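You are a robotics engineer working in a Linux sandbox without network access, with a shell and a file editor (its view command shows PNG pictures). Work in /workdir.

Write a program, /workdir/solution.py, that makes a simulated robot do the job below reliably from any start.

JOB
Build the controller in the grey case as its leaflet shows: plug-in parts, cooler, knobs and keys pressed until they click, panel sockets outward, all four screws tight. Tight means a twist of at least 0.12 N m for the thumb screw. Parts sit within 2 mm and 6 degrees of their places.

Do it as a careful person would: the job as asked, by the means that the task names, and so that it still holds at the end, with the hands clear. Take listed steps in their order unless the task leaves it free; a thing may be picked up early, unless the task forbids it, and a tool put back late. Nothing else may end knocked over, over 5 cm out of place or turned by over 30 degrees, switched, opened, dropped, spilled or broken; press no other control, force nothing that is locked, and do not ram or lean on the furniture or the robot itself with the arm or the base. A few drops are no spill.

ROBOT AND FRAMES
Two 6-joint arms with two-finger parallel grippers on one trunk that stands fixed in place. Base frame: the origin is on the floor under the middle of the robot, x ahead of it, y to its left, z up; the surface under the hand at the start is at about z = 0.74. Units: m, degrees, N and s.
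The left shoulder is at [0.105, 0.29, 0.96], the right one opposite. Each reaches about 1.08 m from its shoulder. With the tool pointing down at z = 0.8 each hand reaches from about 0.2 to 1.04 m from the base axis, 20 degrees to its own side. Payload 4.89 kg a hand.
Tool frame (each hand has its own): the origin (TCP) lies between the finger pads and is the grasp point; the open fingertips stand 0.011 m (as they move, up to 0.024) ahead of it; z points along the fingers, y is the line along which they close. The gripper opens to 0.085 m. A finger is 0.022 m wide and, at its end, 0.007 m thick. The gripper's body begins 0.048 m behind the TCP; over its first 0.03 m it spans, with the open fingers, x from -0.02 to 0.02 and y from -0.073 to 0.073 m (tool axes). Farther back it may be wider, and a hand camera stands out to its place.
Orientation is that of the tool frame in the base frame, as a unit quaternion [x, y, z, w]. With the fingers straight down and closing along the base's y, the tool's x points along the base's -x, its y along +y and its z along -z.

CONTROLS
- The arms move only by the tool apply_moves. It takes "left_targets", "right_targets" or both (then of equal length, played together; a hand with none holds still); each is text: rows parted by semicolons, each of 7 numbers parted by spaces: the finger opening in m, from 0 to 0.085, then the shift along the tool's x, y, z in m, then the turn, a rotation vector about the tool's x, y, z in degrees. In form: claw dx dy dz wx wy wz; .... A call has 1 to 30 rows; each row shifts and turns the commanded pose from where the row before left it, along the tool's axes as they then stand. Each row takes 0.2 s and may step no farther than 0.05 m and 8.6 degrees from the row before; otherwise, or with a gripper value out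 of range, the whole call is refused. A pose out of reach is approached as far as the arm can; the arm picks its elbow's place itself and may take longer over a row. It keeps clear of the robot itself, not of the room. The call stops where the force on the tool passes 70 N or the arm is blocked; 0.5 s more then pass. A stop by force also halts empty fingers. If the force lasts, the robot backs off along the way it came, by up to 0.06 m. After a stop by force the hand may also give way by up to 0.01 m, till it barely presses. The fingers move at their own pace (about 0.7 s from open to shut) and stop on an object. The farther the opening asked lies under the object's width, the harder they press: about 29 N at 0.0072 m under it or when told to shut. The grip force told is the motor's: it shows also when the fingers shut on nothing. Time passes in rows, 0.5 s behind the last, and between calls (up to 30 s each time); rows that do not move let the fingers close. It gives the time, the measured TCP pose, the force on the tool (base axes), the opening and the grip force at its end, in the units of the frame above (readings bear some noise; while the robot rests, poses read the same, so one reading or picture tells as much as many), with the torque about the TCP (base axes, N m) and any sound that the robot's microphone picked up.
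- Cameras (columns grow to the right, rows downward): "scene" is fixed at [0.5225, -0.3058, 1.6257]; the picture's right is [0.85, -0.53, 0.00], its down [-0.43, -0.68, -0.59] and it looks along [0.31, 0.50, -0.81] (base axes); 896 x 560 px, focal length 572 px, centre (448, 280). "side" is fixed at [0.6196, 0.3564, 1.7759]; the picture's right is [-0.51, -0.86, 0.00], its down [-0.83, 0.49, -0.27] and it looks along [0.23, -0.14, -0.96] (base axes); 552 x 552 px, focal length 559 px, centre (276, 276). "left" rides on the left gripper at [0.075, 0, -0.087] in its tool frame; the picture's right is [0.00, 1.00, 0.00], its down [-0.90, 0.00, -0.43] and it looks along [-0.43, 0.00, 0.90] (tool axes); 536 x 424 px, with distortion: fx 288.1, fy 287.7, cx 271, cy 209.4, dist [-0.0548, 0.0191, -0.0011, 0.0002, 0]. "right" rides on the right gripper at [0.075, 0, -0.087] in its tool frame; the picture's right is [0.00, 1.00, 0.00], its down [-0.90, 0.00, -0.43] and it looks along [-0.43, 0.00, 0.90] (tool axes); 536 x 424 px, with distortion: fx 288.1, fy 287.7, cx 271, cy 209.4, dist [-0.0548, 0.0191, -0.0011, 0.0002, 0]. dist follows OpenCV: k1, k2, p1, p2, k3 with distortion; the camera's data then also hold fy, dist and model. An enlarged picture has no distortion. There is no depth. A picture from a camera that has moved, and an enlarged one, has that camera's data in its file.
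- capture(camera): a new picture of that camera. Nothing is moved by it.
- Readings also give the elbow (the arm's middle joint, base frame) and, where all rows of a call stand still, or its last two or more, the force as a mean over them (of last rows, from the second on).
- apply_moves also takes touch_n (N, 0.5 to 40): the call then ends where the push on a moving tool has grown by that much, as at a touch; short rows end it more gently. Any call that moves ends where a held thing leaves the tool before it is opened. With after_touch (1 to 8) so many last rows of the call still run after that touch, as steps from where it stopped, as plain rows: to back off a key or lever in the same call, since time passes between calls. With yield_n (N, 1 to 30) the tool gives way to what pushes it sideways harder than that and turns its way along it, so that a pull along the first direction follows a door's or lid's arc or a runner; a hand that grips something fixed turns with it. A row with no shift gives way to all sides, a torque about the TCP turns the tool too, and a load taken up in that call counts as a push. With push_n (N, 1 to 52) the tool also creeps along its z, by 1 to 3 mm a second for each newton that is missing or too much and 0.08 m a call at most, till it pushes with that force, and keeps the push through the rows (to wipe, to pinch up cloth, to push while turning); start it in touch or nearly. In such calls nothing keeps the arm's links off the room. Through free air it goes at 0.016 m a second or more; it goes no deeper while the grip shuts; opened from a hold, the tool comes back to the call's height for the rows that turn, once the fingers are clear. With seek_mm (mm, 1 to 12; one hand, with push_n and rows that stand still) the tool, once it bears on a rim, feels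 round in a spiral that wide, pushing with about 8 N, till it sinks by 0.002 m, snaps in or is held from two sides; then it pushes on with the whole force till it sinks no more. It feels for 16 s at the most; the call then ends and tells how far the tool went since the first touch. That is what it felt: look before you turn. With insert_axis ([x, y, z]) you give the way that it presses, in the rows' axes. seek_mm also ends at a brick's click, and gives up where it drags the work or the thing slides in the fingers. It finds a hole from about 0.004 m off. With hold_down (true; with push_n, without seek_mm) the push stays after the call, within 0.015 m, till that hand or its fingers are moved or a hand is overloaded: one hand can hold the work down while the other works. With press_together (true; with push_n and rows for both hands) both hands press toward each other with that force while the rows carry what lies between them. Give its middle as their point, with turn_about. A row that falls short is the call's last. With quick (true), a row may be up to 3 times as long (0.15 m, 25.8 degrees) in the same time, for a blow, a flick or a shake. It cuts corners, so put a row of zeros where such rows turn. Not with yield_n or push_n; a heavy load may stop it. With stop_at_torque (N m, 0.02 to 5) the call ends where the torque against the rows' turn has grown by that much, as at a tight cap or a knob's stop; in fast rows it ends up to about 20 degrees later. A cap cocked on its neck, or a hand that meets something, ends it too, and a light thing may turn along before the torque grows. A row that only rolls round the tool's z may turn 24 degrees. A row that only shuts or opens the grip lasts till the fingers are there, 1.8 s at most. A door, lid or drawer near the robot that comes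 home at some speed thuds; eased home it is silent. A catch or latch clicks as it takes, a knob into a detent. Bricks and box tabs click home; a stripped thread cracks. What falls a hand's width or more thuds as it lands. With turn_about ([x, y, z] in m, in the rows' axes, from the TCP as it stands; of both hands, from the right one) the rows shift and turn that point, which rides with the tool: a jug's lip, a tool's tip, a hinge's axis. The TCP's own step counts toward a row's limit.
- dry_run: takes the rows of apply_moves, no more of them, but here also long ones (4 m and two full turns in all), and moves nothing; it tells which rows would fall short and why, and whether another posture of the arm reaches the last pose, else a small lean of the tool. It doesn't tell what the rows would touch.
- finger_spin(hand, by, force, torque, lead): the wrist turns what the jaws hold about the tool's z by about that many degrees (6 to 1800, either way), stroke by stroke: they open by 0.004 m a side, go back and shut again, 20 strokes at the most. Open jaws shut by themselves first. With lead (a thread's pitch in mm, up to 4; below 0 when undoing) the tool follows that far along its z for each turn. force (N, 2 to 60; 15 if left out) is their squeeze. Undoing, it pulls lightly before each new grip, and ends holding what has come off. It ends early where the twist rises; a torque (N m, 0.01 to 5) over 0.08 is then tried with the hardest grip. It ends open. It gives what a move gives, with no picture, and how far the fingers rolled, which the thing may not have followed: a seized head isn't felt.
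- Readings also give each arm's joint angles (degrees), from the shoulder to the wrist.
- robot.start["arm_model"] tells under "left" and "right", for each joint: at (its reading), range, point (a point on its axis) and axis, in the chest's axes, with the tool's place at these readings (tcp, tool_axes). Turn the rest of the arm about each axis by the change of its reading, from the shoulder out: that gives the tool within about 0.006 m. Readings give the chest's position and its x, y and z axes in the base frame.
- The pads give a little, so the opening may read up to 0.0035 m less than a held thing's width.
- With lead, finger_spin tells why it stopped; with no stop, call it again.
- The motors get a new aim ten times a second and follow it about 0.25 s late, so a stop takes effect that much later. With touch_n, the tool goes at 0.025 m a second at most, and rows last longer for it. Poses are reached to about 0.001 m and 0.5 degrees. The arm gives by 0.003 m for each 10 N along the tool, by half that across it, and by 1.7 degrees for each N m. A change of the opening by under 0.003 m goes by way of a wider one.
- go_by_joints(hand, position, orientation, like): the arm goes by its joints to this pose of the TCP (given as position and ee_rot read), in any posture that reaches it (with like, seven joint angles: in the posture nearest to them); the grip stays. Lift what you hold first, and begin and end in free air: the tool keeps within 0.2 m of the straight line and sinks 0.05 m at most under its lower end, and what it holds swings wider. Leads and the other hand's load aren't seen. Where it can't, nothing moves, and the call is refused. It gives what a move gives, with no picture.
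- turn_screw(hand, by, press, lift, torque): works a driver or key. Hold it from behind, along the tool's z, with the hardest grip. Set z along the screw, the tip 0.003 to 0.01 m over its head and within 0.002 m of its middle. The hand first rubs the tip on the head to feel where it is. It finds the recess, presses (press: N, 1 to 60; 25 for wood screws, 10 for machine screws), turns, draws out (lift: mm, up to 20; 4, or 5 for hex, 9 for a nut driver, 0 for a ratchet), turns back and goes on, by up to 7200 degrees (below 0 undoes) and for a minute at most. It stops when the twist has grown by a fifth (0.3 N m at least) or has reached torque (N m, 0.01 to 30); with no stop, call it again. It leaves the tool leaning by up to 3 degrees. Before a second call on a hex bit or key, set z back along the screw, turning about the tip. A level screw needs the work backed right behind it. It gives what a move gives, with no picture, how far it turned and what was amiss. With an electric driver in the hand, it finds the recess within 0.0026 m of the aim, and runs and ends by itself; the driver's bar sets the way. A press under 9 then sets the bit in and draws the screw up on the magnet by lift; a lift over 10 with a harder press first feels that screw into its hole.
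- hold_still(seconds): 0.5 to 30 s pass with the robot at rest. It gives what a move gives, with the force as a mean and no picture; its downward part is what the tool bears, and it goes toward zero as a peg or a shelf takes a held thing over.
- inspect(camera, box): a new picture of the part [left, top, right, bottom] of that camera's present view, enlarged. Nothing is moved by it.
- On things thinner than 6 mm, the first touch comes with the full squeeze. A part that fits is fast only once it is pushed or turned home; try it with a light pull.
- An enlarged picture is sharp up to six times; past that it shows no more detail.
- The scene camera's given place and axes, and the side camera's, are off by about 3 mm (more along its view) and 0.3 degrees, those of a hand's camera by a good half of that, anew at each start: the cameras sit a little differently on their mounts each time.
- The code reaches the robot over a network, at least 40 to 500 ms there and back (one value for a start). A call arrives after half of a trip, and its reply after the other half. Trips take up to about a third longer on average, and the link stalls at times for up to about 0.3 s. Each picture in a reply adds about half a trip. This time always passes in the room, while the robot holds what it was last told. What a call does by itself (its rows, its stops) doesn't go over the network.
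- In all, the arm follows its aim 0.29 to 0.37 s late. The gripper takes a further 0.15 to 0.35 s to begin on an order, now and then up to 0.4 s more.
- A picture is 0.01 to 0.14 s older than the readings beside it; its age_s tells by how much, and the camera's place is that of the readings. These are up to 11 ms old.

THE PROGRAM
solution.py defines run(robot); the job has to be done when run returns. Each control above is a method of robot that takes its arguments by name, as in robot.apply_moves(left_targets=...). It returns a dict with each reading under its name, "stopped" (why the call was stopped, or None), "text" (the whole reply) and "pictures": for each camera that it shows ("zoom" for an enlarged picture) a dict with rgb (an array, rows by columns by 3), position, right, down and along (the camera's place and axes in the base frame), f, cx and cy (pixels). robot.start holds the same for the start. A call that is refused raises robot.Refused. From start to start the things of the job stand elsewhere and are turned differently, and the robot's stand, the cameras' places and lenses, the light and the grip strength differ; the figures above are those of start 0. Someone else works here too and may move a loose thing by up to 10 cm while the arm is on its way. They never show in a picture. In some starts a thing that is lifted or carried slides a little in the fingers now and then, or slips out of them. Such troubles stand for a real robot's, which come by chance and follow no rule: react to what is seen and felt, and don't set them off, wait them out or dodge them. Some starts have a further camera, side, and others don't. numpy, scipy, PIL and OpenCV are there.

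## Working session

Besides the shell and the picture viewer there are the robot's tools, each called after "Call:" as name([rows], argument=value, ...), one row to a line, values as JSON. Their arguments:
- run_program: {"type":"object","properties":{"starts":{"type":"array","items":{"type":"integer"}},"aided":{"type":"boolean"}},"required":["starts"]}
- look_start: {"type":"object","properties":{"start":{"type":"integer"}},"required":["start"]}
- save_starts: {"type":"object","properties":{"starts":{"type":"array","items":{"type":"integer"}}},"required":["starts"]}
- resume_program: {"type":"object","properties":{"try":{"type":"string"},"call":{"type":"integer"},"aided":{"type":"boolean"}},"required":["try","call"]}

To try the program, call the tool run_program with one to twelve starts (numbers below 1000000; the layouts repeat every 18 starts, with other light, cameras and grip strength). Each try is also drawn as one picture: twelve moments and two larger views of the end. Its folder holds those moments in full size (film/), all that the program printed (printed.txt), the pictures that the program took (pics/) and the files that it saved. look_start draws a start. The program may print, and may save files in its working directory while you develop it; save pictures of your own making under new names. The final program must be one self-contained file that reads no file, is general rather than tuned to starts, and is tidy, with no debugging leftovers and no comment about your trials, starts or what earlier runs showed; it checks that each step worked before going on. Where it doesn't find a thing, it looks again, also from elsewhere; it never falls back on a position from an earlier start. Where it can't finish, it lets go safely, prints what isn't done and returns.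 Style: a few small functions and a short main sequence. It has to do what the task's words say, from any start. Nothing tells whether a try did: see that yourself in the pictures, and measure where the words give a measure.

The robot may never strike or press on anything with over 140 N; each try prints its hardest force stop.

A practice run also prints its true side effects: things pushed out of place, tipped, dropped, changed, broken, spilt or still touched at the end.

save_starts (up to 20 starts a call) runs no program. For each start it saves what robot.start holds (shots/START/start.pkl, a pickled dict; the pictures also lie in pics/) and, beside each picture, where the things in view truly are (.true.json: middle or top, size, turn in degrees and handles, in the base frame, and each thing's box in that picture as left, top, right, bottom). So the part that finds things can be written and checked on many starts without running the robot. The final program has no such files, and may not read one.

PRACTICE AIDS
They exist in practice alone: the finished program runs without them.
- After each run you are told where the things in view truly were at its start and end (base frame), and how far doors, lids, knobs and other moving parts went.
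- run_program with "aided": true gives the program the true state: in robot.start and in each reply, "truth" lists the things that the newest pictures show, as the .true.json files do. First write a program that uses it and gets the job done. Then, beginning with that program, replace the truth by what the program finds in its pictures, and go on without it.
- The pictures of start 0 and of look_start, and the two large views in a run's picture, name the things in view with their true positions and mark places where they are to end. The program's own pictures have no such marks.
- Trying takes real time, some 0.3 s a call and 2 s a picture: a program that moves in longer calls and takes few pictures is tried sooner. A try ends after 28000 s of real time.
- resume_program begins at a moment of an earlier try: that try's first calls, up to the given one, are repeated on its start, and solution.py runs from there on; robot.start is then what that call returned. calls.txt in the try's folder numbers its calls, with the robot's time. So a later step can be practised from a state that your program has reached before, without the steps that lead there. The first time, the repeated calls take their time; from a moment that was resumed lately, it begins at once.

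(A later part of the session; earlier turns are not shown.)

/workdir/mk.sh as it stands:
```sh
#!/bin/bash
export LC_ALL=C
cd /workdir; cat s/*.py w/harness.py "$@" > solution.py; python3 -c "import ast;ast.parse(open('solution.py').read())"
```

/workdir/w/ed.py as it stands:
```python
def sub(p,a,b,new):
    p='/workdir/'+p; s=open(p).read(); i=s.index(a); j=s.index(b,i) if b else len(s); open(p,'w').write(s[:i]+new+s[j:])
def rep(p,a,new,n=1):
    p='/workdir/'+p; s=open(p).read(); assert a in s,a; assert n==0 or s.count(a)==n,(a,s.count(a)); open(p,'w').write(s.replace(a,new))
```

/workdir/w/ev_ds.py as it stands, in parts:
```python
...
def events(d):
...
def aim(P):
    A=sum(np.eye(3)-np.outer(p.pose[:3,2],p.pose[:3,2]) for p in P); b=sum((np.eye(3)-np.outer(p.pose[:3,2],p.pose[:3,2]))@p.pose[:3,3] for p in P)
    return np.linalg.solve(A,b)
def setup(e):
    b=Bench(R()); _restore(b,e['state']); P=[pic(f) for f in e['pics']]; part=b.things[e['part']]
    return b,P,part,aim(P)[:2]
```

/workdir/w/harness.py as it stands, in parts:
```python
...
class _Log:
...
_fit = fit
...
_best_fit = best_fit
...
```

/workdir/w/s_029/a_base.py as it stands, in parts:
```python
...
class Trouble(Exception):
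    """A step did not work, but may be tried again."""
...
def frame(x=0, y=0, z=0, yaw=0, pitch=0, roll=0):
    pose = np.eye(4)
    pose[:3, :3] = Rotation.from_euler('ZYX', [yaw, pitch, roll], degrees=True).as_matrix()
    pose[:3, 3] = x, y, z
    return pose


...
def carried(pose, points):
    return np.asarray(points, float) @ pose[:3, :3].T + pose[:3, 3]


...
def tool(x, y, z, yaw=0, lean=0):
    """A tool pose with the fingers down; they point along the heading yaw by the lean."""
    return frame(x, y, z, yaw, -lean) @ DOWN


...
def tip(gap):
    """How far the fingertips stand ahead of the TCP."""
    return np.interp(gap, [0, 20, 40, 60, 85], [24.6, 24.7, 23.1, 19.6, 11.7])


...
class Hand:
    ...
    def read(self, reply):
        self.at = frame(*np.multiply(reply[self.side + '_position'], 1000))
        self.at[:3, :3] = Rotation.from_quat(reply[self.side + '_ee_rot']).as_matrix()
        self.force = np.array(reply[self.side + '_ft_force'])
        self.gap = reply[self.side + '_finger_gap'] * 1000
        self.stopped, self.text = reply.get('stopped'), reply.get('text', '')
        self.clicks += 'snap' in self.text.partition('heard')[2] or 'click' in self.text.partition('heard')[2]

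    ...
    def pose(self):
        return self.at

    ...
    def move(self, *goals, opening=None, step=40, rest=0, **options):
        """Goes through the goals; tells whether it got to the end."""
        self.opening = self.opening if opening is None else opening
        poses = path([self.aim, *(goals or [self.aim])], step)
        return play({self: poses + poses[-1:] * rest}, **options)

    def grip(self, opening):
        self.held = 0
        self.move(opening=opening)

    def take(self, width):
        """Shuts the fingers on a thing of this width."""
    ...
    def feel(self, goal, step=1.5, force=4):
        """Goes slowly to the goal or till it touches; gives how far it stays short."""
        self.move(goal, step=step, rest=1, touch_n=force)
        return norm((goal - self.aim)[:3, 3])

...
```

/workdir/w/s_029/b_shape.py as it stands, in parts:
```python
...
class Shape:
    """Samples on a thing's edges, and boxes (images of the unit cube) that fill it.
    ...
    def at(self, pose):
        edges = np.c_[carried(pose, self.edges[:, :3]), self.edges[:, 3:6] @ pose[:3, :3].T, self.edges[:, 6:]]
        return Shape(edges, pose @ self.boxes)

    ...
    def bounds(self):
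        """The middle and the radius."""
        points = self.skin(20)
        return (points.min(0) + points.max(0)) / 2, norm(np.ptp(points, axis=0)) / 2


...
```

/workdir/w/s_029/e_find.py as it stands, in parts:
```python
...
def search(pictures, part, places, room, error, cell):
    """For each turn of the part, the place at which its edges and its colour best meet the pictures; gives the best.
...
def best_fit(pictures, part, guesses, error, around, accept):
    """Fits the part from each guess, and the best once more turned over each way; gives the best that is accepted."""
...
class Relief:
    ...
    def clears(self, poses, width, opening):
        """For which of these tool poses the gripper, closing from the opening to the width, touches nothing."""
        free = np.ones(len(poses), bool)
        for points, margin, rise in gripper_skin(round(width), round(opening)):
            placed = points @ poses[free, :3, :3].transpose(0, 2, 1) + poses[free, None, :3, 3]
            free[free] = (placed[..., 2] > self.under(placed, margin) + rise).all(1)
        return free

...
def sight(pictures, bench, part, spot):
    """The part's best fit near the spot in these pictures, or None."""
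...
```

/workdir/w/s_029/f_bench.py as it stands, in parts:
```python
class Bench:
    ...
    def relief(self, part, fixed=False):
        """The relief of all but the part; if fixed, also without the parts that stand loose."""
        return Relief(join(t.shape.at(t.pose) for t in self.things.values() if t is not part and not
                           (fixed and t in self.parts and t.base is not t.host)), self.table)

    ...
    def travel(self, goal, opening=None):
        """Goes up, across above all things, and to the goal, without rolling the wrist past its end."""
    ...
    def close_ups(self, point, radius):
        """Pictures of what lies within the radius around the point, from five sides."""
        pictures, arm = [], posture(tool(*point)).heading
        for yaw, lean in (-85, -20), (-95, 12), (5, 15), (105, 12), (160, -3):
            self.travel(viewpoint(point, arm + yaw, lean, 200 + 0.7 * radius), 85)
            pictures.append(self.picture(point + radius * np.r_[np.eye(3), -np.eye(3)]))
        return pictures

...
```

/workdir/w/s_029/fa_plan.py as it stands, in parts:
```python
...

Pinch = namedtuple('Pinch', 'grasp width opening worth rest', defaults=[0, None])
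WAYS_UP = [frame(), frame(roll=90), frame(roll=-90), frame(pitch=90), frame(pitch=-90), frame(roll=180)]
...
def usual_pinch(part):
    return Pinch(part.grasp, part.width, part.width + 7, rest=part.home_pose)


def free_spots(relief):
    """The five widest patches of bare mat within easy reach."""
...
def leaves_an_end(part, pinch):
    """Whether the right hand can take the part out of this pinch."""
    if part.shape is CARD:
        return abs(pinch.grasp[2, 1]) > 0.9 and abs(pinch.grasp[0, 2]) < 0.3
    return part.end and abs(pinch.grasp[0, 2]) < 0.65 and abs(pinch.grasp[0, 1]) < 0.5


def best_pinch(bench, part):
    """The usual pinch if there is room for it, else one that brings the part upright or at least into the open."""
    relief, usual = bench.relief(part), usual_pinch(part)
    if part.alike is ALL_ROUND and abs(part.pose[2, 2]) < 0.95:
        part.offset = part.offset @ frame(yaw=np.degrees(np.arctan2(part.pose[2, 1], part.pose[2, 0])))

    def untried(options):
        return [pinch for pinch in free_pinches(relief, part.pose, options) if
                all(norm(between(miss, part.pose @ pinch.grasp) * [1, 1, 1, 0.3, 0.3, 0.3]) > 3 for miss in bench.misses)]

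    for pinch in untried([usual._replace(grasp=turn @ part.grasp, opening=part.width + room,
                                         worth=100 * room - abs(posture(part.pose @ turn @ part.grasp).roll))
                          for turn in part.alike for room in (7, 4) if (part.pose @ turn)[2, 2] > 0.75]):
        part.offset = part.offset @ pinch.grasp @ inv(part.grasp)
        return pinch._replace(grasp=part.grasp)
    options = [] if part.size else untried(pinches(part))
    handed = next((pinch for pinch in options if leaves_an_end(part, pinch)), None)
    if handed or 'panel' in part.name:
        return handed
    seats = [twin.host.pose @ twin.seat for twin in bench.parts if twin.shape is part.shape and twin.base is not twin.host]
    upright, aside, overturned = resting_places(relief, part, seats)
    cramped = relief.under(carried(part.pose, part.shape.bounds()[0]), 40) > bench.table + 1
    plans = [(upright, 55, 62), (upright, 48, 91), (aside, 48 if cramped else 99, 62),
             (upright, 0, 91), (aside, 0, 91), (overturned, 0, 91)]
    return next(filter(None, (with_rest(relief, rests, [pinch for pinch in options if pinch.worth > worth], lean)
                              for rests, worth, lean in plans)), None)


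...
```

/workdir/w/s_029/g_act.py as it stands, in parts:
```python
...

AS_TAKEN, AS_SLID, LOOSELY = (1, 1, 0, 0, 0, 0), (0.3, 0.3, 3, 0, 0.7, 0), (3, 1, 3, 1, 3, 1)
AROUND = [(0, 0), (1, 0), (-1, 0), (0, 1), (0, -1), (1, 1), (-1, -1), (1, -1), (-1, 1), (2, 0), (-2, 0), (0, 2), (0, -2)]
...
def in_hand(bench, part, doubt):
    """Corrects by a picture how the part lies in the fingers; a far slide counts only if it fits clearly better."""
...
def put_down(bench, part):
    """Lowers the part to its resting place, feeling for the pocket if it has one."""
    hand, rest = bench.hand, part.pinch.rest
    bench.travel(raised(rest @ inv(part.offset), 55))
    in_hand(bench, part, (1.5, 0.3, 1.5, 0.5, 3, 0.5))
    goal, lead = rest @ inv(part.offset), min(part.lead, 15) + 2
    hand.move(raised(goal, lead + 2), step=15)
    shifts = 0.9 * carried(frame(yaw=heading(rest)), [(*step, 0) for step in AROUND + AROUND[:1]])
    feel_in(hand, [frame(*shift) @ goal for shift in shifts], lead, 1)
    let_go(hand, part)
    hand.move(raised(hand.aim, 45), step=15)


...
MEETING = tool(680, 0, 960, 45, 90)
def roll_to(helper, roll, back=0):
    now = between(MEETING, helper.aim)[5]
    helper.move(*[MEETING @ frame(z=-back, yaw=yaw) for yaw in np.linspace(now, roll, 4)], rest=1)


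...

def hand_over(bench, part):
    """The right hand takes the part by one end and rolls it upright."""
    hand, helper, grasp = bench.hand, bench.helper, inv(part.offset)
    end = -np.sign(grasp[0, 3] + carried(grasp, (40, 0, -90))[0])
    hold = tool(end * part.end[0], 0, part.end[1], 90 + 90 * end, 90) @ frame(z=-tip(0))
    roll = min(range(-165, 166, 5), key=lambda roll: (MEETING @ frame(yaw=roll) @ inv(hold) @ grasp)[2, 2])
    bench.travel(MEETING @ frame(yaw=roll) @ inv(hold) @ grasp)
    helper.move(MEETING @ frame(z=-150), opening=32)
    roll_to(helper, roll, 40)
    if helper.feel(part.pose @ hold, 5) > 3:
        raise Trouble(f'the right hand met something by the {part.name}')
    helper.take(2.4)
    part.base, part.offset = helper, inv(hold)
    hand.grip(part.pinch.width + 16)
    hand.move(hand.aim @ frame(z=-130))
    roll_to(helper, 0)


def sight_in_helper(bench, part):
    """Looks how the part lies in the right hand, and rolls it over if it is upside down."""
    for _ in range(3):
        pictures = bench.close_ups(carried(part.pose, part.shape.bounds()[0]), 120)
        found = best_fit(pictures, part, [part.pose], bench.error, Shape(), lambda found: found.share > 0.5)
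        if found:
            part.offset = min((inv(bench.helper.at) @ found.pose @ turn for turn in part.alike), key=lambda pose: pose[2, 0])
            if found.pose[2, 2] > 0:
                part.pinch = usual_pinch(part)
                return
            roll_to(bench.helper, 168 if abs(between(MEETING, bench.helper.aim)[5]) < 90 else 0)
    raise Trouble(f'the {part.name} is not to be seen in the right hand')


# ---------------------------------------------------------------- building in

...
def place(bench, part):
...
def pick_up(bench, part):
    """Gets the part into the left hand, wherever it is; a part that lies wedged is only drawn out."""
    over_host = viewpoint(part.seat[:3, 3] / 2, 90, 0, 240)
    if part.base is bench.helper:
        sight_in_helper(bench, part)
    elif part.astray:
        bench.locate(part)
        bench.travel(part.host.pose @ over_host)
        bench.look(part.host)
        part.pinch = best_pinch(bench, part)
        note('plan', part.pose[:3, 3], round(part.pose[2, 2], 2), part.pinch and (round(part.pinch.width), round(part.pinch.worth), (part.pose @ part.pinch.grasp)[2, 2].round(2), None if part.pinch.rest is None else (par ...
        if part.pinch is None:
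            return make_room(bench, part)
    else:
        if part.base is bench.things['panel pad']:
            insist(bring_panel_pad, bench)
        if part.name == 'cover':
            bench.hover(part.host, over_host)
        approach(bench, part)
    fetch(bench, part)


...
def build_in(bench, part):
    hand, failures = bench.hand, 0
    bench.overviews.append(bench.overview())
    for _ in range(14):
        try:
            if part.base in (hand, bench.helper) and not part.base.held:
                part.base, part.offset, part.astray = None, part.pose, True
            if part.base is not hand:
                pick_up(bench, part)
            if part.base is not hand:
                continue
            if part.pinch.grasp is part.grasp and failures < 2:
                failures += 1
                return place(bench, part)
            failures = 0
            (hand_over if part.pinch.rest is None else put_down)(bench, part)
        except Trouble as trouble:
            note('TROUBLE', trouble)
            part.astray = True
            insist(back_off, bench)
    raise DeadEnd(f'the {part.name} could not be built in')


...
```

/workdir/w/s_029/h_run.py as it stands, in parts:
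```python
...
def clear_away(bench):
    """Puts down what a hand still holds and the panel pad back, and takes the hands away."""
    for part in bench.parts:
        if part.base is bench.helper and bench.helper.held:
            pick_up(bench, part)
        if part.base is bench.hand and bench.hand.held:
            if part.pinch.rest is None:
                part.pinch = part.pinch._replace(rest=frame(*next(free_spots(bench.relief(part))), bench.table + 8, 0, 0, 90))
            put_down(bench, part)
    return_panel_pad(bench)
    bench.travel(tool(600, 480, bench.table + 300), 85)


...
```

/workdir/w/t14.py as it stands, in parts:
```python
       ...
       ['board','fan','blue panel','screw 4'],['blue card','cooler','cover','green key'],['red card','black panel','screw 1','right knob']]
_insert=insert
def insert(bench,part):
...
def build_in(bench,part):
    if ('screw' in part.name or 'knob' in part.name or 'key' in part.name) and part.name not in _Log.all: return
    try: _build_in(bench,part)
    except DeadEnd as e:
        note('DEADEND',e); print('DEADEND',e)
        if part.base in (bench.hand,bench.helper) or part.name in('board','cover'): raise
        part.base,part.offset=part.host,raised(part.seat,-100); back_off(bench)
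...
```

```bash
cd /workdir; cat s/e_find.py; cat w/sm.py; cat /tmp/r2.py; ls runs/029_start73/state05* runs/029_start75/state05*
```

```text
PLAN = np.stack(np.meshgrid(np.arange(500, 1100, 3), np.arange(-300, 700, 3)), -1)


def plan(pictures, error, z):
    """The bench from straight above, each spot taken from the nearest picture that shows it."""
    points = np.c_[PLAN.reshape(-1, 2), np.full(PLAN.size // 2, z)]
    image, nearest = np.zeros((len(points), 3), np.float32), np.full(len(points), np.inf)
    for picture in pictures:
        distance = norm(points - picture.pose[:3, 3], axis=1)
        use = picture.shows(points, error, Shape()) & (distance < nearest)
        image[use] = picture.sample(picture.project(points, error).reshape(PLAN.shape)).reshape(-1, 3)[use]
        nearest[use] = distance[use]
    return image.reshape(*PLAN.shape[:2], 3)


def colours(image):
    r, g, b = np.moveaxis(image + 1, -1, 0)
    grey = (r < 1.17 * g) & (b < 1.25 * r) & (g < 1.2 * r) & (g < 1.25 * b) & (g > 2)
    green = (g > 1.06 * r) & (g > 1.04 * b)
    return {'pink': r > 1.2 * g, 'red': (r > 1.75 * g) & (b > 0.7 * g), 'yellow': (r > g) & (b < 0.7 * g), 'green': green,
            'blue': b > 1.32 * g, 'grey': grey, 'black': grey & (g < 90), 'grey and green': grey | green}


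def likely_places(mask, size, z):
    """The few poses at which a rectangle of this size best covers the mask and has little of it around."""
    x, y = np.meshgrid(*[np.arange(-48, 49) * 3.0] * 2)
    mask, yaws, scores = np.float32(mask & (PLAN[..., 0] > TABLE_EDGE)), np.arange(-150, -29, 3), []
    for c, s in zip(np.cos(np.radians(yaws)), np.sin(np.radians(yaws))):
        out = np.maximum(abs(c * x + s * y) - size[0] / 2, abs(c * y - s * x) - size[1] / 2)
        kernel = np.select([out < -15, out < 0, out < 15], [0.5, 1, -1]).astype(np.float32)
        scores.append(cv2.filter2D(mask, -1, kernel, borderType=cv2.BORDER_CONSTANT))
    best, turn = np.max(scores, 0), np.argmax(scores, 0)
    for _ in range(4):
        spot = np.unravel_index(best.argmax(), best.shape)
        yield frame(*PLAN[spot], z, yaws[turn[spot]])
        best[norm(PLAN - PLAN[spot], axis=2) < 90] = -np.inf


def change(before, after, error, z):
    """A plan of how much each spot differs between two pictures from the same place."""
    def excess(a, b):
        return norm(np.maximum(np.maximum(a - cv2.dilate(b, None), cv2.erode(b, None) - a), 0), axis=2)

    a, b = (plan([picture], error, z) for picture in (before, after))
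    seen = cv2.erode(np.uint8(a.any(2) & b.any(2)), np.ones((9, 9))) > 0
    a, b = (cv2.GaussianBlur(image * 130 / np.median(image[seen]), (0, 0), 1) for image in (a, b))
    return np.sqrt(np.clip(np.maximum(excess(a, b), excess(b, a)) - 6, 0, 60)) * seen


def hot_spots(heat, radius):
    """The middles of the patches of about this radius, the hottest first."""
    heat = cv2.GaussianBlur(heat, (0, 0), radius / 7)
    while heat.max() > 0.25:
        spot = PLAN[np.unravel_index(heat.argmax(), heat.shape)]
        yield spot
        heat[norm(PLAN - spot, axis=2) < radius + 12] = 0


def cue_maps(picture, cell, colour):
    """How well each spot, in cells of so many pixels, lies on an edge of each of twelve directions, and on the colour."""
    def shrunk(image):
        return cv2.GaussianBlur(cv2.resize(image, None, fx=1 / cell, fy=1 / cell, interpolation=cv2.INTER_AREA), (0, 0), 1)

    dy, dx = np.gradient(picture.image, axis=(0, 1))
    slopes = [norm(dx * np.sin(a) - dy * np.cos(a), axis=2) for a in np.radians(np.arange(0, 180, 15, np.float32))]
    edges = [cv2.dilate(np.maximum(slopes[k] - 1.5 * slopes[k - 6] - 0.3, 0), np.ones((int(cell) | 1,) * 2)) for k in range(12)]
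    maps = np.array([shrunk(edge / (edge + 3)) for edge in edges])
    return np.r_[maps - 0.5 * maps.mean(0), [shrunk(np.float32(colours(picture.image)[colour]))]]


def likely_turns(part):
    """Turns about the part's middle, in even steps, with those left out that look the same."""
    middle, radius = part.shape.bounds()
    round_part = part.alike is ALL_ROUND
    for tilt in range(0, 31 if part.size else 181, 15 if round_part or part.size else 30):
        level = tilt % 180 == 0
        spins = 1 if round_part or level else 4 * int(np.ceil(3 * np.sin(np.radians(tilt))))
        for spin in np.linspace(0, 360, spins, endpoint=False)[:(spins + 1) // 2 if part.alike is HALF_TURNS else None]:
            for yaw in range(0, 1 if round_part and level else 360, 15 if radius < 50 else 6):
                yield frame(yaw=yaw, roll=tilt) @ frame(yaw=spin) @ frame(*-middle)


def search(pictures, part, places, room, error, cell):
    """For each turn of the part, the place at which its edges and its colour best meet the pictures; gives the best.

    room tells how far the part may reach down from each place.
    """
    middle, views, found = places.mean(0), [], []
    for picture in pictures:
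        pixels = cell * picture.focal / carried(inv(picture.pose), middle)[2]
        spots = np.rint((picture.project(places, error) + 0.5) / pixels - 0.5).astype(int)
        maps = np.pad(cue_maps(picture, pixels, part.colour), ((0, 0), (250, 250), (250, 250)))
        windows = np.lib.stride_tricks.sliding_window_view(maps, np.ptp(spots, axis=0)[::-1] + 1, axis=(1, 2))
        views.append((picture, pixels, windows, spots.min(0) + 250, (spots - spots.min(0)).T))
    for turn in likely_turns(part):
        placed = part.shape.at(frame(*middle) @ turn)
        score = np.where(middle[2] - placed.edges[:, 2].min() < room, 0.0, -9)
        for picture, pixels, windows, corner, spots in views:
            edges = placed.facing(picture.pose[:3, 3])
            edges = edges[~placed.hides(edges[:, :3], picture.pose[:3, 3])]
            edges = edges[::len(edges) // 150 + 1]
            at = picture.project(edges[:, :3], error)
            along = picture.project(edges[:, :3] + edges[:, 3:6], error) - at
            k = np.rint(np.degrees(np.arctan2(along[:, 1], along[:, 0])) / 15).astype(int) % 12
            at = (at - picture.project(middle[None], error)) / pixels
            x, y = (np.rint(np.r_[at, 0.75 * at[::4]]).astype(int) + corner).T
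            score += windows[np.r_[k, np.full(len(at[::4]), 12)], y, x].mean(0)[spots[1], spots[0]]
        found.append((score.max(), frame(*places[score.argmax()]) @ turn))
    return varied(part, [pose for _, pose in sorted(found, key=lambda pair: -pair[0])[:400]], cell)


def varied(part, poses, cell):
    """The first of the poses, with few at any one place and none that is nearly another."""
    (middle, radius), kept = part.shape.bounds(), []
    for pose in poses:
        near = [other for other in kept if norm(carried(pose, middle) - carried(other, middle)) < 5 * cell]
        angles = (norm(between(other, pose @ turn)[3:]) for other in near for turn in part.alike)
        if len(kept) < 20 and len(near) < 10 and all(angle > 450 / radius for angle in angles):
            kept.append(pose)
    return kept


def best_fit(pictures, part, guesses, error, around, accept):
    """Fits the part from each guess, and the best once more turned over each way; gives the best that is accepted."""
    centre = frame(*part.shape.bounds()[0])
    shape = part.shape.at(inv(centre))

    def best(poses):
        fits = [fit(pictures, shape, pose @ centre, error, around, [5, 5, 5, 12, 12, 12], spans=(14, 10, 7, 5, 4, 4))
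                for pose in poses]
        fits = [found._replace(pose=found.pose @ inv(centre)) for found in fits]
        return max(filter(accept, fits), key=lambda found: found.count * (found.share - 0.4), default=None)

    found = best(guesses)
    flips = frame(), frame(yaw=180), frame(pitch=180), frame(roll=180)
    return found and (best([found.pose @ centre @ flip @ inv(centre) for flip in flips]) or found)


def colour_share(pictures, points, colour, error, around):
    """The share of the points in view that show the colour."""
    seen = [p.sample(p.project(points, error)[None])[0][p.shows(points, error, around)] for p in pictures]
    shown = colours(np.concatenate(seen))[colour]
    return shown.sum() / (len(shown) + 1)


class Relief:
    """How high things stand over each square millimetre of the bench."""
    CORNER = np.array([450, -350])

    def __init__(self, shape, table):
        self.table, self.heights = table, np.full((1100, 750), table, np.float32)
        self.heights[:, :TABLE_EDGE - self.CORNER[0]] = 0
        self.heights[:, LEAFLET - self.CORNER[0]:] += 100
        cube = list(itertools.product((0.5, -0.5), repeat=3))
        for points in sorted((carried(box, cube) for box in shape.boxes), key=lambda points: points[:, 2].max()):
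            outline = cv2.convexHull(np.int32(np.rint(points[:, :2]) - self.CORNER))
            cv2.fillConvexPoly(self.heights, outline, float(points[:, 2].max()))
        self.grown = {0: self.heights}

    def under(self, points, margin=0):
        """The greatest height within the margin around each point; with a margin below zero, the least."""
        if margin not in self.grown:
            disc = cv2.getStructuringElement(cv2.MORPH_ELLIPSE, (2 * abs(margin) + 1,) * 2)
            self.grown[margin] = (cv2.dilate if margin > 0 else cv2.erode)(self.heights, disc)
        cells = np.clip(np.rint(points[..., :2]).astype(int) - self.CORNER, 0, (749, 1099))
        return self.grown[margin][cells[..., 1], cells[..., 0]]

    def clears(self, poses, width, opening):
        """For which of these tool poses the gripper, closing from the opening to the width, touches nothing."""
        free = np.ones(len(poses), bool)
        for points, margin, rise in gripper_skin(round(width), round(opening)):
            placed = points @ poses[free, :3, :3].transpose(0, 2, 1) + poses[free, None, :3, 3]
            free[free] = (placed[..., 2] > self.under(placed, margin) + rise).all(1)
        return free

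    def reaches(self, pose):
        arm = posture(pose)
        return arm.short < -3 and abs(arm.roll) < 168 and arm.bend > 0.55 and arm.forearm[2] > self.under(arm.forearm, 60) + 70


def sight(pictures, bench, part, spot):
    """The part's best fit near the spot in these pictures, or None."""
    middle, radius = part.shape.bounds()
    cell, span = np.clip(radius / 14, 1, 4), 24 + 0.35 * radius
    relief, across = bench.relief(part, fixed=True), np.arange(-span, span, cell)
    levels = np.arange(bench.table + 3, max(relief.under(spot, 40), bench.table) + 30, 2 * cell)
    places = np.stack(np.meshgrid(spot[0] + across, spot[1] + across, levels), -1).reshape(-1, 3)
    twins = [carried(other.pose, other.shape.bounds()[0]) for other in bench.parts
             if other is not part and 0.7 < other.shape.bounds()[1] / radius < 1.4]
    skin, others, around = part.shape.skin(radius / 9), bench.relief(part), bench.around(part).grown(1.2)

    def vacant(points):
        return np.all([norm(points - twin, axis=-1) > 11 + radius / 10 for twin in twins], axis=0)

    def accept(found):
        points, upright = carried(found.pose, skin), max((found.pose @ turn)[2, 2] for turn in part.alike) > 0.8
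        sunk = np.mean(points[:, 2] < others.under(points, -2) - 2.5)
        possible = sunk < (0.45 if upright else 0.08) and vacant(carried(found.pose, middle)) and (upright or not part.size)
        return (possible and found.share > 0.4 and found.count > 100 and
                colour_share(pictures, points, part.colour, bench.error, around) > 0.18)

    room = (places[:, 2] + 2 * cell - relief.under(places, -int(radius / 2))) * vacant(places)
    guesses = search(pictures, part, places, room, bench.error, cell)
    guesses += [pose for pose in (part.pose, part.home_pose, part.host.pose @ part.seat) if norm(pose[:2, 3] - spot) < span + 15]
    found = best_fit(pictures, part, guesses, bench.error, around, accept)
    if found and found.share < 0.72:
        near = np.argsort(norm(places - carried(found.pose, middle), axis=1))[:400]
        guesses = search(pictures, part, places[near], room[near], bench.error, cell)
        found = best_fit(pictures, part, guesses + [found.pose], bench.error, around, accept)
    return found
# offline: load solution + harness, restore a state
import pickle,os,glob,json,sys,time
os.makedirs('/tmp/sm',exist_ok=True); os.chdir('/tmp/sm')
exec(open('/workdir/solution.py').read())
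class R:
    start=pickle.load(open('/workdir/shots/0/start.pkl','rb')); Refused=Exception
def load(run,state):
    b=Bench(R()); _restore(b,f'/workdir/runs/{run}/state{state:04d}.pkl'); return b
def zooms(run,gap=85):
    out=[]
    for f in sorted(glob.glob(f'/workdir/runs/{run}/pics/*_zoom.png'),key=lambda f:int(os.path.basename(f).split('_')[0])):
        out.append(f)
    return out
def pic(f,gap=85):
    data=json.load(open(f[:-3]+'json')); data['rgb']=cv2.imread(f)[...,::-1]; return Picture(data,gap)
exec(open('/workdir/w/sm.py').read()); exec(open('/workdir/w/ev_ds.py').read())
def note(*a): pass
k=int(sys.argv[1]); todo=[e for d in sys.argv[2:] for e in events('/workdir/runs/'+d)]
for e in todo[k::2]:
    b,P,part,spot=setup(e)
    if part.base is b.helper or aim(P)[2]>900: continue
    part.base,part.offset=None,frame(0,0,0)
    t0=time.time(); f=sight(P,b,part,spot)
    l=re.sub(r'(\d\d\d)\.\d*',r'\1',e['line']); l=re.sub(r' \d+s\] SIGHT|[()\[\],\x27]','',l); l=re.sub(' +',' ',l)
    print(e['d'][-11:],f"{e['n']:5d}",l[:70].split(' ',1)[1],'=>',f and f"{f.share:.2f} {carried(f.pose,part.shape.bounds()[0]).round()} {np.degrees(np.arccos(f.pose[2,2])):.0f}",f'{time.time()-t0:.0f}s',flush=True)
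runs/029_start73/state0524.pkl
runs/029_start73/state0542.pkl
runs/029_start73/state0545.pkl
runs/029_start73/state0576.pkl
runs/029_start73/state0585.pkl
runs/029_start75/state0516.pkl
runs/029_start75/state0522.pkl
runs/029_start75/state0536.pkl
runs/029_start75/state0558.pkl
runs/029_start75/state0564.pkl
runs/029_start75/state0575.pkl
runs/029_start75/state0579.pkl
```

View /workdir/runs/029_start73/loc0595.jpg

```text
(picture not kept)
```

```bash
cd /workdir; cat s/d_see.py; cat w/ev_ds.py; cat > /tmp/a1.py <<'E'
exec(open('/workdir/w/sm.py').read()); exec(open('/workdir/w/ev_ds.py').read())
import resource
def note(*a): pass
ev=events('/workdir/runs/029_start75'); e=ev[-1]
b,P,part,spot=setup(e); part.base,part.offset=None,frame(0,0,0)
f=sight(P,b,part,spot); part.offset=f.pose; print(f.share,f.pose[:3,3],f.pose[2,2], resource.getrusage(0).ru_maxrss/1e3,flush=True)
t0=time.time(); p=best_pinch(b,part); print(time.time()-t0, p and p[1:4], p and p.rest, resource.getrusage(0).ru_maxrss/1e3)
E
timeout 500 python3 /tmp/a1.py; free -m; cat /sys/fs/cgroup/memory.max /sys/fs/cgroup/memory.peak /sys/fs/cgroup/memory.events 2>/dev/null
```

```text
# ---------------------------------------------------------------- seeing

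MOUNT = np.array([[0, -0.9027, -0.4302, 75], [1, 0, 0, 0], [0, -0.4302, 0.9027, -87], [0, 0, 0, 1]])
FLAT = np.array([10, 10, 0, 0, 0, 5])
Fit = namedtuple('Fit', 'pose error share count')


class Picture:
    """One undistorted picture of the hand's camera."""

    def __init__(self, data, gap):
        self.image = cv2.GaussianBlur(np.asarray(data['rgb'], np.float32), (0, 0), 0.8)
        self.pose = frame(*np.multiply(data['position'], 1000))
        self.pose[:3, :3] = Rotation.from_matrix(np.transpose([data['right'], data['down'], data['along']])).as_matrix()
        self.focal, self.centre = data['f'], np.array([data['cx'], data['cy']]) - 0.5
        self.tool = self.pose @ inv(MOUNT)
        self.fingers = gripper(gap).at(self.tool)

    def project(self, points, error):
        """Pixels of the points; error holds the mount's shift and turn and the focal length's excess in per cent."""
        seen = carried(inv(self.pose @ twist(error[:6])), points)
        return seen[:, :2] / np.maximum(seen[:, 2:], 1) * self.focal * (1 + error[6] / 100) + self.centre

    def shows(self, points, error, around):
        pixels = self.project(points, error)
        inside = ((pixels > 5) & (pixels < np.array(self.image.shape[1::-1]) - 6)).all(1)
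        inside[inside] = ~(around + self.fingers).hides(points[inside], self.pose[:3, 3])
        return inside

    def sample(self, pixels):
        return cv2.remap(self.image, pixels.astype(np.float32), None, cv2.INTER_LINEAR, borderMode=cv2.BORDER_REPLICATE)


def profiles(picture, shape, pose, error, around, span):
    """For the visible samples: the contrast across the edge at each half pixel up to span away, and how far
    the edge moves across itself with each of the pose's six and the camera's seven numbers."""
    edges = shape.facing(carried(inv(pose), picture.pose[:3, 3]))
    edges = edges[picture.shows(carried(pose, edges[:, :3]), error, around + shape.at(pose))]
    if not len(edges):
        return np.zeros((0, 4 * span + 1)), np.zeros((0, 13))

    def project(points, step):
        return picture.project(carried(pose @ twist(step[:6]), points), error + step[6:])

    pixels = project(edges[:, :3], np.zeros(13))
    along = project(edges[:, :3] + 0.1 * edges[:, 3:6], np.zeros(13)) - pixels
    along /= norm(along, axis=1)[:, None]
    across = np.c_[along[:, 1], -along[:, 0]]
    rates = np.transpose([((project(edges[:, :3], step) - pixels) * across).sum(1) * 100 for step in np.eye(13) / 100])
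    offsets = np.arange(-2 * span - 1, 2 * span + 2)[:, None] / 2
    colour = sum(picture.sample((pixels + k * along)[:, None] + offsets * across[:, None]) for k in (-2, 0, 2)) / 3
    change = colour[:, 2:] - colour[:, :-2]
    return norm(change, axis=2) * (edges[:, 6:7] * change.sum(2) >= 0), rates


def peaks(contrast):
    """The offset in pixels and the height of each profile's peak, near ones preferred."""
    n, rows = contrast.shape[1], np.arange(len(contrast))
    inner = contrast[:, 1:-1]
    is_peak = (inner >= contrast[:, :-2]) & (inner >= contrast[:, 2:])
    k = (np.sqrt(inner) * is_peak * np.exp(-np.linspace(-1, 1, n - 2) ** 2)).argmax(1) + 1
    a, b, c = contrast[rows, k - 1], contrast[rows, k], contrast[rows, k + 1]
    shift = np.clip((a - c) / np.minimum(a - 2 * b + c, -1e-6), -1, 1) / 2
    return (k + shift - n // 2) / 2, b * is_peak[rows, k - 1]


def best_step(contrast, rates, reach, free):
    """Tries a grid of steps that move the edges by up to reach pixels; gives the one that meets most contrast."""
    gains = np.maximum(np.percentile(abs(rates[:, free]), 90, axis=0), 0.5)
    grid = np.zeros((21 ** len(free), 13))
    grid[:, free] = np.array(list(itertools.product(np.linspace(-reach, reach, 21), repeat=len(free)))) / gains
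    strength = cv2.GaussianBlur(np.sqrt(np.minimum(contrast, 25)), (0, 0), reach / 6, sigmaY=0.01)
    n = contrast.shape[1]
    k = np.clip(np.rint(2 * grid @ rates.T).astype(int) + n // 2, 0, n - 1)
    return grid[strength[np.arange(len(rates)), k].sum(1).argmax()]


def fit(pictures, shape, pose, error, around=Shape(), doubt=FLAT, reach=0, spans=(5, 3, 3, 3)):
    """Lays the shape's edges on the pictures, after a search of up to reach pixels.

    doubt holds the spread of the pose's six numbers and, to calibrate, of the camera's seven.
    Gives the pose, the camera's error, the share of the visible samples that lie on an edge, and their number.
    """
    doubt = np.r_[doubt, np.zeros(13 - len(doubt))]
    total, share = np.zeros(13), 0
    for i, span in enumerate([2 * reach] * (reach > 0) + list(spans)):
        found = [profiles(p, shape, pose, error, around, span) for p in pictures]
        contrast, rates = (np.concatenate(part) for part in zip(*found))
        if len(rates) < 12:
            return Fit(pose, error, 0, 0)
        if reach and i == 0:
            some = slice(None, None, len(rates) // 400 + 1)
            step = best_step(contrast[some], rates[some], reach, [k for k in np.argsort(-doubt[:6])[:3] if doubt[k] > 0.5])
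        else:
            offset, height = peaks(contrast)
            step, scaled = np.zeros(13), rates * doubt
            for _ in range(6):
                weight = np.clip(height / 6 - 0.3, 0, 1) / (1 + ((offset - rates @ step) * 5 / span) ** 2)
                normal = scaled.T * weight
                step = doubt * np.linalg.solve(normal @ scaled + np.eye(13), normal @ offset - total / (doubt + 1e-9))
            share = np.mean((abs(offset - rates @ step) < span / 3) & (height > 3))
        pose, error, total = pose @ twist(step[:6]), error + step[6:], total + step
    return Fit(pose, error, share, len(rates))
# events: every SIGHT of a run with its pictures, state and the logged truth
import re
def events(d):
    calls=[l for l in open(d+'/calls.txt') if re.match(r'\s*\d+',l)]
    ins=[int(re.match(r'\s*(\d+)',l).group(1)) for l in calls if 'inspect' in l]
    Z=sorted(glob.glob(d+'/pics/*_zoom.png'),key=lambda f:int(os.path.basename(f).split('_')[0]))
    assert len(Z)==len(ins),(len(Z),len(ins))
    states=sorted(glob.glob(d+'/state*.pkl')); out=[]
    for l in open(d+'/log.txt'):
        m=re.match(r'\[(\d+) \d+s\] SIGHT (.*?) (None|\()(.*)',l)
        if not m: continue
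        n=int(m.group(1)); k=[i for i,c in enumerate(ins) if c<=n][-5:]
        st=[s for s in states if int(s[-8:-4])<n][-1]
        out.append(dict(d=d,n=n,part=m.group(2),pics=[Z[i] for i in k],state=st,line=re.sub(r'np.float64|array| +(?= )','',l.strip())))
    return out
def aim(P):
    A=sum(np.eye(3)-np.outer(p.pose[:3,2],p.pose[:3,2]) for p in P); b=sum((np.eye(3)-np.outer(p.pose[:3,2],p.pose[:3,2]))@p.pose[:3,3] for p in P)
    return np.linalg.solve(A,b)
def setup(e):
    b=Bench(R()); _restore(b,e['state']); P=[pic(f) for f in e['pics']]; part=b.things[e['part']]
    return b,P,part,aim(P)[:2]
0.7801857585139319 [645.65 137.23 792.36] -0.9998208122842971 275.924
56.21337366104126 (np.float64(14.7), np.float64(23.7), np.float64(48.48782229345785)) [[ -0.     0.5    0.87 653.09]
 [ -0.    -0.87   0.5   65.25]
 [  1.     0.     0.   747.43]
 [  0.     0.     0.     1.  ]] 2096.952
               total        used        free      shared  buff/cache   available
Mem:            3987         387        3331          13         534        3600
Swap:              0           0           0
```

```bash
cd /workdir; cat > /tmp/a2.py <<'E'
exec(open('/workdir/w/sm.py').read()); exec(open('/workdir/w/ev_ds.py').read())
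def note(*a): pass
for d in sorted(glob.glob('/workdir/runs/02[5-9]_*')):
  try: ev=events(d)
  except Exception as x: continue
  for e in ev:
    if 'panel' not in e['part']: continue
    b,P,part,spot=setup(e)
    m=re.search(r'\(\[\s*([-\d.]+),\s*([-\d.]+),\s*([-\d.]+)',e['line'])
    if not m or aim(P)[2]<900: continue
    c=aim(P); centre=frame(*part.shape.bounds()[0]); shape=part.shape.at(inv(centre))
    g=[frame(*c)@frame(yaw=45)@inv(centre)]
    f=_best_fit(P,part,g,b.error,Shape(),lambda f:f.share>.4)
    if not f: print(d[-11:],e['n'],None); continue
    out=[]
    for flip in frame(),frame(pitch=180):
        q=_fit(P,shape,f.pose@centre@flip,b.error,Shape(),[5,5,5,12,12,12],spans=(14,10,7,5,4,4)); out.append(f'{q.share:.2f}/{q.count} up {q.pose[2,2]:.0f}')
    print(d[-11:],e['n'],part.name,out,e['line'][-30:],flush=True)
E
timeout 550 python3 /tmp/a2.py; grep -n "output panel" runs/029_start73/printed.txt | tail -2
```

```text
025_start39 561 None
026_start37 573 None
026_start38 500 blue panel ['0.78/1088 up -1', '0.62/1152 up 1'] 9) ('input panel', (1.3), 179)
026_start38 512 None
028_start65 504 None
028_start65 621 black panel ['0.77/846 up -1', '0.73/874 up 1'] ) ('output panel', (1.5), 180)
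028_start65 633 black panel ['0.80/822 up 1', '0.76/822 up -1'] 3) ('output panel', (1.6), 13)
028_start66 558 blue panel ['0.79/1096 up -1', '0.71/1128 up 1'] 0) ('input panel', (0.7), 180)
028_start66 570 None
028_start67 834 blue panel ['0.75/1090 up -1', '0.69/1134 up 1'] 9) ('input panel', (1.4), 179)
028_start68 722 blue panel ['0.82/1104 up -1', '0.68/1152 up 1'] 8) ('input panel', (1.2), 179)
028_start68 734 None
028_start71 595 black panel ['0.77/848 up -1', '0.80/864 up 1']  1) ('output panel', (1.6), 1)
029_start72 492 black panel ['0.80/943 up 1', '0.70/935 up -1']  0) ('output panel', (0.6), 1)
029_start76 565 blue panel ['0.77/1099 up -1', '0.70/1181 up 1'] 9) ('input panel', (2.6), 180)
029_start76 577 None
029_start77 601 blue panel ['0.86/1128 up 1', '0.81/1099 up -1'] , 0) ('input panel', (0.8), 0)
029_start79 596 black panel ['0.81/866 up -1', '0.81/866 up 1']  0) ('output panel', (1.0), 0)
```

```bash
cd /workdir; cat w/ed.py; for d in runs/027_*; do echo -n "$(basename $d): "; grep -h TROUBLE $d/log.txt | sed -E 's/.*TROUBLE //' | cut -c1-50 | tr '\n' ';'; echo; done; cat s/b_shape.py | sed -n 1,125p
```

```text
def sub(p,a,b,new):
    p='/workdir/'+p; s=open(p).read(); i=s.index(a); j=s.index(b,i) if b else len(s); open(p,'w').write(s[:i]+new+s[j:])
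def rep(p,a,new,n=1):
    p='/workdir/'+p; s=open(p).read(); assert a in s,a; assert n==0 or s.count(a)==n,(a,s.count(a)); open(p,'w').write(s.replace(a,new))
027_start52: 
027_start53: 
027_start54: 
027_start55: 
027_start56: the fan does not go into its place;the fan does not go into its place;
027_start57: 
027_start58: 
027_start59: 
027_start60: the fan is not where it was;
027_start61: the green key is not where it was;
027_start62: 
027_start63: the fan does not go into its place;


# ---------------------------------------------------------------- shapes

@dataclass(eq=False)
class Shape:
    """Samples on a thing's edges, and boxes (images of the unit cube) that fill it.

    A sample is a point, the edge's direction there, +1 or -1 where the left of it is known to be the brighter
    or the darker side, and the radius of a round side whose axis it lies on.
    """
    edges: np.ndarray = field(default_factory=lambda: np.zeros((0, 8)))
    boxes: np.ndarray = field(default_factory=lambda: np.zeros((0, 4, 4)))

    def __add__(self, other):
        return Shape(np.r_[self.edges, other.edges], np.r_[self.boxes, other.boxes])

    def at(self, pose):
        edges = np.c_[carried(pose, self.edges[:, :3]), self.edges[:, 3:6] @ pose[:3, :3].T, self.edges[:, 6:]]
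        return Shape(edges, pose @ self.boxes)

    def grown(self, margin):
        sides = norm(self.boxes[:, :3, :3], axis=1)
        return Shape(self.edges, self.boxes * np.c_[1 + 2 * margin / sides, np.ones(len(sides))][:, None])

    def facing(self, eye):
        """The samples, those of round sides moved out to the outline that the eye sees."""
        out, edges = np.cross(self.edges[:, 3:6], self.edges[:, :3] - eye), self.edges.copy()
        edges[:, :3] += out / norm(out, axis=1)[:, None] * edges[:, 7:]
        return edges

    def hides(self, points, eye):
        back = inv(self.boxes)
        ray = (eye - points) / norm(eye - points, axis=1)[:, None]
        start = back[:, :3, :3] @ points.T + back[:, :3, 3:]
        way = back[:, :3, :3] @ ray.T + 1e-12
        a, b = (-0.5 - start) / way, (0.5 - start) / way
        return (np.maximum(a, b).min(1) > np.maximum(np.minimum(a, b).max(1), 0) + 0.6).any(0)

    def skin(self, step):
        """Points all over the boxes' faces."""
        points = []
        for box in self.boxes:
            x, y, z = (np.linspace(-0.5, 0.5, int(side / step) + 2) for side in norm(box[:3, :3], axis=0))
            for face in (x[[0, -1]], y, z), (x, y[[0, -1]], z), (x, y, z[[0, -1]]):
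                points.append(carried(box, np.stack(np.meshgrid(*face), -1).reshape(-1, 3)))
        return np.concatenate(points)

    def bounds(self):
        """The middle and the radius."""
        points = self.skin(20)
        return (points.min(0) + points.max(0)) / 2, norm(np.ptp(points, axis=0)) / 2


def join(shapes):
    return sum(shapes, Shape())


def line(a, b, bright=0, radius=0):
    a, b = np.array(a, float), np.array(b, float)
    n = int(np.sqrt(norm(b - a)) * 1.5) + 1
    along = (np.arange(n)[:, None] + 1) / (n + 1)
    return Shape(np.c_[a + (b - a) * along, np.tile([*(b - a) / norm(b - a), bright, radius], (n, 1))])


def corners(x, y, z, width, depth):
    return [(x + i * width / 2, y + j * depth / 2, z) for i, j in ((-1, -1), (1, -1), (1, 1), (-1, 1))]


def rim(x, y, z, width, depth, bright=0):
    c = corners(x, y, z, width, depth)
    return join(line(c[i - 1], c[i], bright) for i in range(4))


def circle(x, y, z, radius, bright=0):
    n = int(8 + 2.5 * radius)
    c, s = np.cos(np.arange(n) * 2 * np.pi / n), np.sin(np.arange(n) * 2 * np.pi / n)
    return Shape(np.c_[x + radius * c, y + radius * s, np.full(n, z), -s, c, np.tile([0, bright, 0], (n, 1))])


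def solid(x, y, width, depth, bottom, top, yaw=0):
    return Shape(boxes=(frame(x, y, (bottom + top) / 2, yaw) @ np.diag([width, depth, top - bottom, 1]))[None])


def block(x, y, width, depth, bottom, top):
    posts = join(line(c, (*c[:2], top)) for c in corners(x, y, bottom, width, depth))
    return rim(x, y, top, width, depth) + rim(x, y, bottom, width, depth) + posts + solid(x, y, width, depth, bottom, top)


def pillow(width, depth, bottom, top, radius):
    """A block with round edges."""
    edges = block(0, 0, width - 2 * radius, depth - 2 * radius, bottom + radius, top - radius).edges
    cores = join(solid(0, 0, width - 2 * a, depth - 2 * b, bottom + c, top - c) for a, b, c in radius - radius * np.eye(3))
    return Shape(np.concatenate([edges + np.eye(8)[7] * side * radius for side in (1, -1)]), cores.boxes)


def drum(x, y, radius, bottom, top, bulge=0):
    return (circle(x, y, top, radius) + circle(x, y, bottom, radius) +
            join(line((x, y, bottom), (x, y, top), 0, side * (radius + bulge)) for side in (1, -1)) +
            join(solid(x, y, 1.96 * radius, 0.5 * radius, bottom, top, yaw) for yaw in range(0, 180, 30)))


def gripper(gap):
    end = tip(gap)
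    fingers = join(solid(0, side * (gap / 2 + 3.7), 23, 8, end - 40, end + 0.5) +
                   solid(0, side * (gap / 2 + 8), 24, 14, end - 45, end - 5) +
                   solid(0, side * (gap / 2 + 38), 38, 74, -140, end - 42) for side in (1, -1))
    return fingers + solid(0, 0, 40, 150, -140, -40)


@lru_cache(None)
def gripper_skin(width, opening):
    """Points on the closing gripper in three lots, each with the room it needs beside and below it."""
    end, stroke = tip(width), (opening - width) / 2

    def fingers(thickness, front, back):
        return join(solid(0, side * (width + stroke + thickness) / 2, 22, stroke + thickness, end - back, end - front)
                    for side in (1, -1))

    body = (solid(0, 0, 40, opening + 68, end - 55, end - 40) + solid(0, 0, 40, 146, -80, end - 55) +
            solid(0, 0, 80, 100, -280, -80) + solid(75, 0, 74, 50, -125, -64))
    return (fingers(6.5, 0, 6.5).skin(3.5), 1, 0.2), (fingers(12.5, 6.5, 40).skin(4), 1, 0.2), (body.skin(13), 7, 2)
```

```bash
cd /workdir; cat > /tmp/e1.py <<'E'
exec(open('/workdir/w/ed.py').read())
rep('s/e_find.py','''        free = np.ones(len(poses), bool)
        for points, margin''','''        if len(poses) > 500:
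            return np.concatenate([self.clears(lot, width, opening) for lot in np.array_split(poses, 2)])
        free = np.ones(len(poses), bool)
        for points, margin''')
rep('s/fa_plan.py',"Pinch = namedtuple('Pinch', 'grasp width opening worth rest', defaults=[0, None])","Pinch = namedtuple('Pinch', 'grasp width opening worth rest handed', defaults=[0, None, False])")
rep('s/fa_plan.py','''    handed = next((pinch for pinch in options if leaves_an_end(part, pinch)), None)
''','''    handed = next((pinch._replace(rest=part.pose, handed=True) for pinch in options
                   if pinch.worth > 15 and leaves_an_end(part, pinch)), None)
''')
sub('s/g_act.py','def hand_over(bench, part):','# ---------------------------------------------------------------- building in','''def hand_over(bench, part):
    """The right hand takes the part by one end."""
    hand, helper, grasp = bench.hand, bench.helper, inv(part.offset)
    end = -np.sign(grasp[0, 3] + carried(grasp, (40, 0, -90))[0])
    hold = tool(end * part.end[0], 0, part.end[1], 90 + 90 * end, 90) @ frame(z=-tip(0))
    roll = min(range(-165, 166, 5), key=lambda roll: (MEETING @ frame(yaw=roll) @ inv(hold) @ grasp)[2, 2])
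    bench.travel(MEETING @ frame(yaw=roll) @ inv(hold) @ grasp)
    in_hand(bench, part, AS_PIVOTED)
    helper.move(MEETING @ frame(z=-150), opening=32)
    roll_to(helper, roll, 40)
    if helper.feel(part.pose @ hold, 5) > 3:
        raise Trouble(f'the right hand met something by the {part.name}')
    helper.take(2.4)
    part.base, part.offset = helper, inv(hold)
    hand.grip(part.pinch.width + 16)
    hand.move(hand.aim @ frame(z=-130))


def turn_up(bench, part, axis, rolls):
    """The right hand rolls this axis of the part upward, and the left one looks how the part then lies."""
    for _ in range(3):
        roll_to(bench.helper, max(rolls, key=lambda roll: (MEETING @ frame(yaw=roll) @ part.offset)[2, :3] @ axis))
        pictures = bench.close_ups(carried(part.pose, part.shape.bounds()[0]), 120)
        found = best_fit(pictures, part, [part.pose], bench.error, Shape(),
                         lambda found: found.share > 0.5 and found.pose[2, 2] * axis[2] >= 0)
        if found:
            part.offset = min((inv(bench.helper.at) @ found.pose @ turn for turn in part.alike), key=lambda pose: pose[2, 0])
            if found.pose[2, :3] @ axis > 0:
                return
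    raise Trouble(f'the {part.name} is not to be seen in the right hand')


''')
rep('s/g_act.py','''        sight_in_helper(bench, part)
    elif''','''        turn_up(bench, part, (0, part.seat[1, 3], 0), (-70, 70))
        turn_up(bench, part, (0, 0, 1), (0, 168))
        part.pinch = usual_pinch(part)
    elif''')
rep('s/g_act.py','''AS_TAKEN, AS_SLID, LOOSELY = (1, 1, 0, 0, 0, 0), (0.3, 0.3, 3, 0, 0.7, 0), (3, 1, 3, 1, 3, 1)''',
'''AS_TAKEN, AS_SLID = (1, 1, 0, 0, 0, 0), (0.3, 0.3, 3, 0, 0.7, 0)
AS_PIVOTED, LOOSELY = (1.5, 0.3, 1.5, 0.5, 3, 0.5), (3, 1, 3, 1, 3, 1)''')
rep('s/g_act.py','in_hand(bench, part, (1.5, 0.3, 1.5, 0.5, 3, 0.5))','in_hand(bench, part, AS_PIVOTED)')
rep('s/g_act.py','''            if part.pinch.grasp is part.grasp and failures < 2:
                failures += 1
                return place(bench, part)
            failures = 0
            (hand_over if part.pinch.rest is None else put_down)(bench, part)
''','''            tries += 1
            if tries < 3 and part.pinch.grasp is part.grasp:
                return place(bench, part)
            (hand_over if tries < 3 and part.pinch.handed else put_down)(bench, part)
''')
rep('s/g_act.py','''            if part.base is not hand:
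                pick_up(bench, part)
''','''            if part.base is not hand:
                tries = 0
                pick_up(bench, part)
''')
rep('s/g_act.py','hand, failures = bench.hand, 0','hand, tries = bench.hand, 0')
rep('s/g_act.py',"None if part.pinch.rest is None else","'handed' if part.pinch.handed else")
rep('s/h_run.py','''            if part.pinch.rest is None:
                part.pinch = part.pinch._replace(rest=frame(*next(free_spots(bench.relief(part))), bench.table + 8, 0, 0, 90))
''','')
E
python3 /tmp/e1.py; ./mk.sh; timeout 500 python3 /tmp/a1.py; sed -n '/^def build_in/,/^def insist/p' s/g_act.py; cat > /tmp/a3.py <<'E'
import cProfile,pstats
src=open('/tmp/a1.py').read().replace('p=best_pinch(b,part)','pr=cProfile.Profile(); p=pr.runcall(best_pinch,b,part); pstats.Stats(pr).sort_stats("cumtime").print_stats(12)')
exec(src)
E
timeout 300 python3 /tmp/a3.py | cut -c1-150
```

```text
0.7801857585139319 [645.65 137.23 792.36] -0.9998208122842971 274.78
32.536463022232056 (np.float64(14.7), np.float64(23.7), np.float64(48.48782229345785)) [[ -0.     0.5    0.87 653.09]
 [ -0.    -0.87   0.5   65.25]
 [  1.     0.     0.   747.43]
 [  0.     0.     0.     1.  ]] 274.78
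def build_in(bench, part):
    hand, tries = bench.hand, 0
    bench.overviews.append(bench.overview())
    for _ in range(14):
        try:
            if part.base in (hand, bench.helper) and not part.base.held:
                part.base, part.offset, part.astray = None, part.pose, True
            if part.base is not hand:
                tries = 0
                pick_up(bench, part)
            if part.base is not hand:
                continue
            tries += 1
            if tries < 3 and part.pinch.grasp is part.grasp:
                return place(bench, part)
            (hand_over if tries < 3 and part.pinch.handed else put_down)(bench, part)
        except Trouble as trouble:
            note('TROUBLE', trouble)
            part.astray = True
            insist(back_off, bench)
    raise DeadEnd(f'the {part.name} could not be built in')


def insist(step, bench):
0.7801857585139319 [645.65 137.23 792.36] -0.9998208122842971 275.688
         13185764 function calls (13184724 primitive calls) in 39.894 seconds

   Ordered by: cumulative time
   List reduced from 203 to 12 due to restriction <12>

   ncalls  tottime  percall  cumtime  percall filename:lineno(function)
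        1    0.000    0.000   39.928   39.928 <string>:1070(best_pinch)
        2    0.022    0.011   34.108   17.054 <string>:1076(untried)
        2    0.150    0.075   34.072   17.036 <string>:1010(free_pinches)
34764/33752   10.879    0.000   23.314    0.001 <string>:753(clears)
   141864    7.217    0.000   13.217    0.000 <string>:745(under)
    42774    0.129    0.000    8.893    0.000 <string>:763(reaches)
    42775    1.367    0.000    7.439    0.000 <string>:90(posture)
   256655    0.200    0.000    5.930    0.000 {built-in method builtins.sorted}
        2    0.000    0.000    5.445    2.723 {built-in method builtins.next}
    87193    2.796    0.000    5.443    0.000 <string>:984(pinches)
        4    0.032    0.008    5.421    1.355 <string>:1095(<genexpr>)
        3    0.939    0.313    5.389    1.796 <string>:1052(with_rest)


39.96032404899597 (np.float64(14.7), np.float64(23.7), np.float64(48.48782229345785)) [[ -0.     0.5    0.87 653.09]
 [ -0.    -0.87   0.5   65.25]
 [  1.     0.     0.   747.43]
 [  0.     0.     0.     1.  ]] 275.688
```

```bash
cd /workdir; python3 - <<'E'
s=open('w/t14.py').read()
a=s.index('PLANS='); b=s.index('_insert=')
s=s[:a]+"PLANS=[['red card','black panel','blue panel'],['blue card','black panel','blue panel']]\n"+s[b:]
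s=s.replace("if ('screw' in part.name or 'knob' in part.name or 'key' in part.name) and part.name not in _Log.all: return","if part.name not in _Log.all+['board']: return")
open('w/t15.py','w').write(s)
E
./mk.sh w/t15.py
```

```text
(no output)
```

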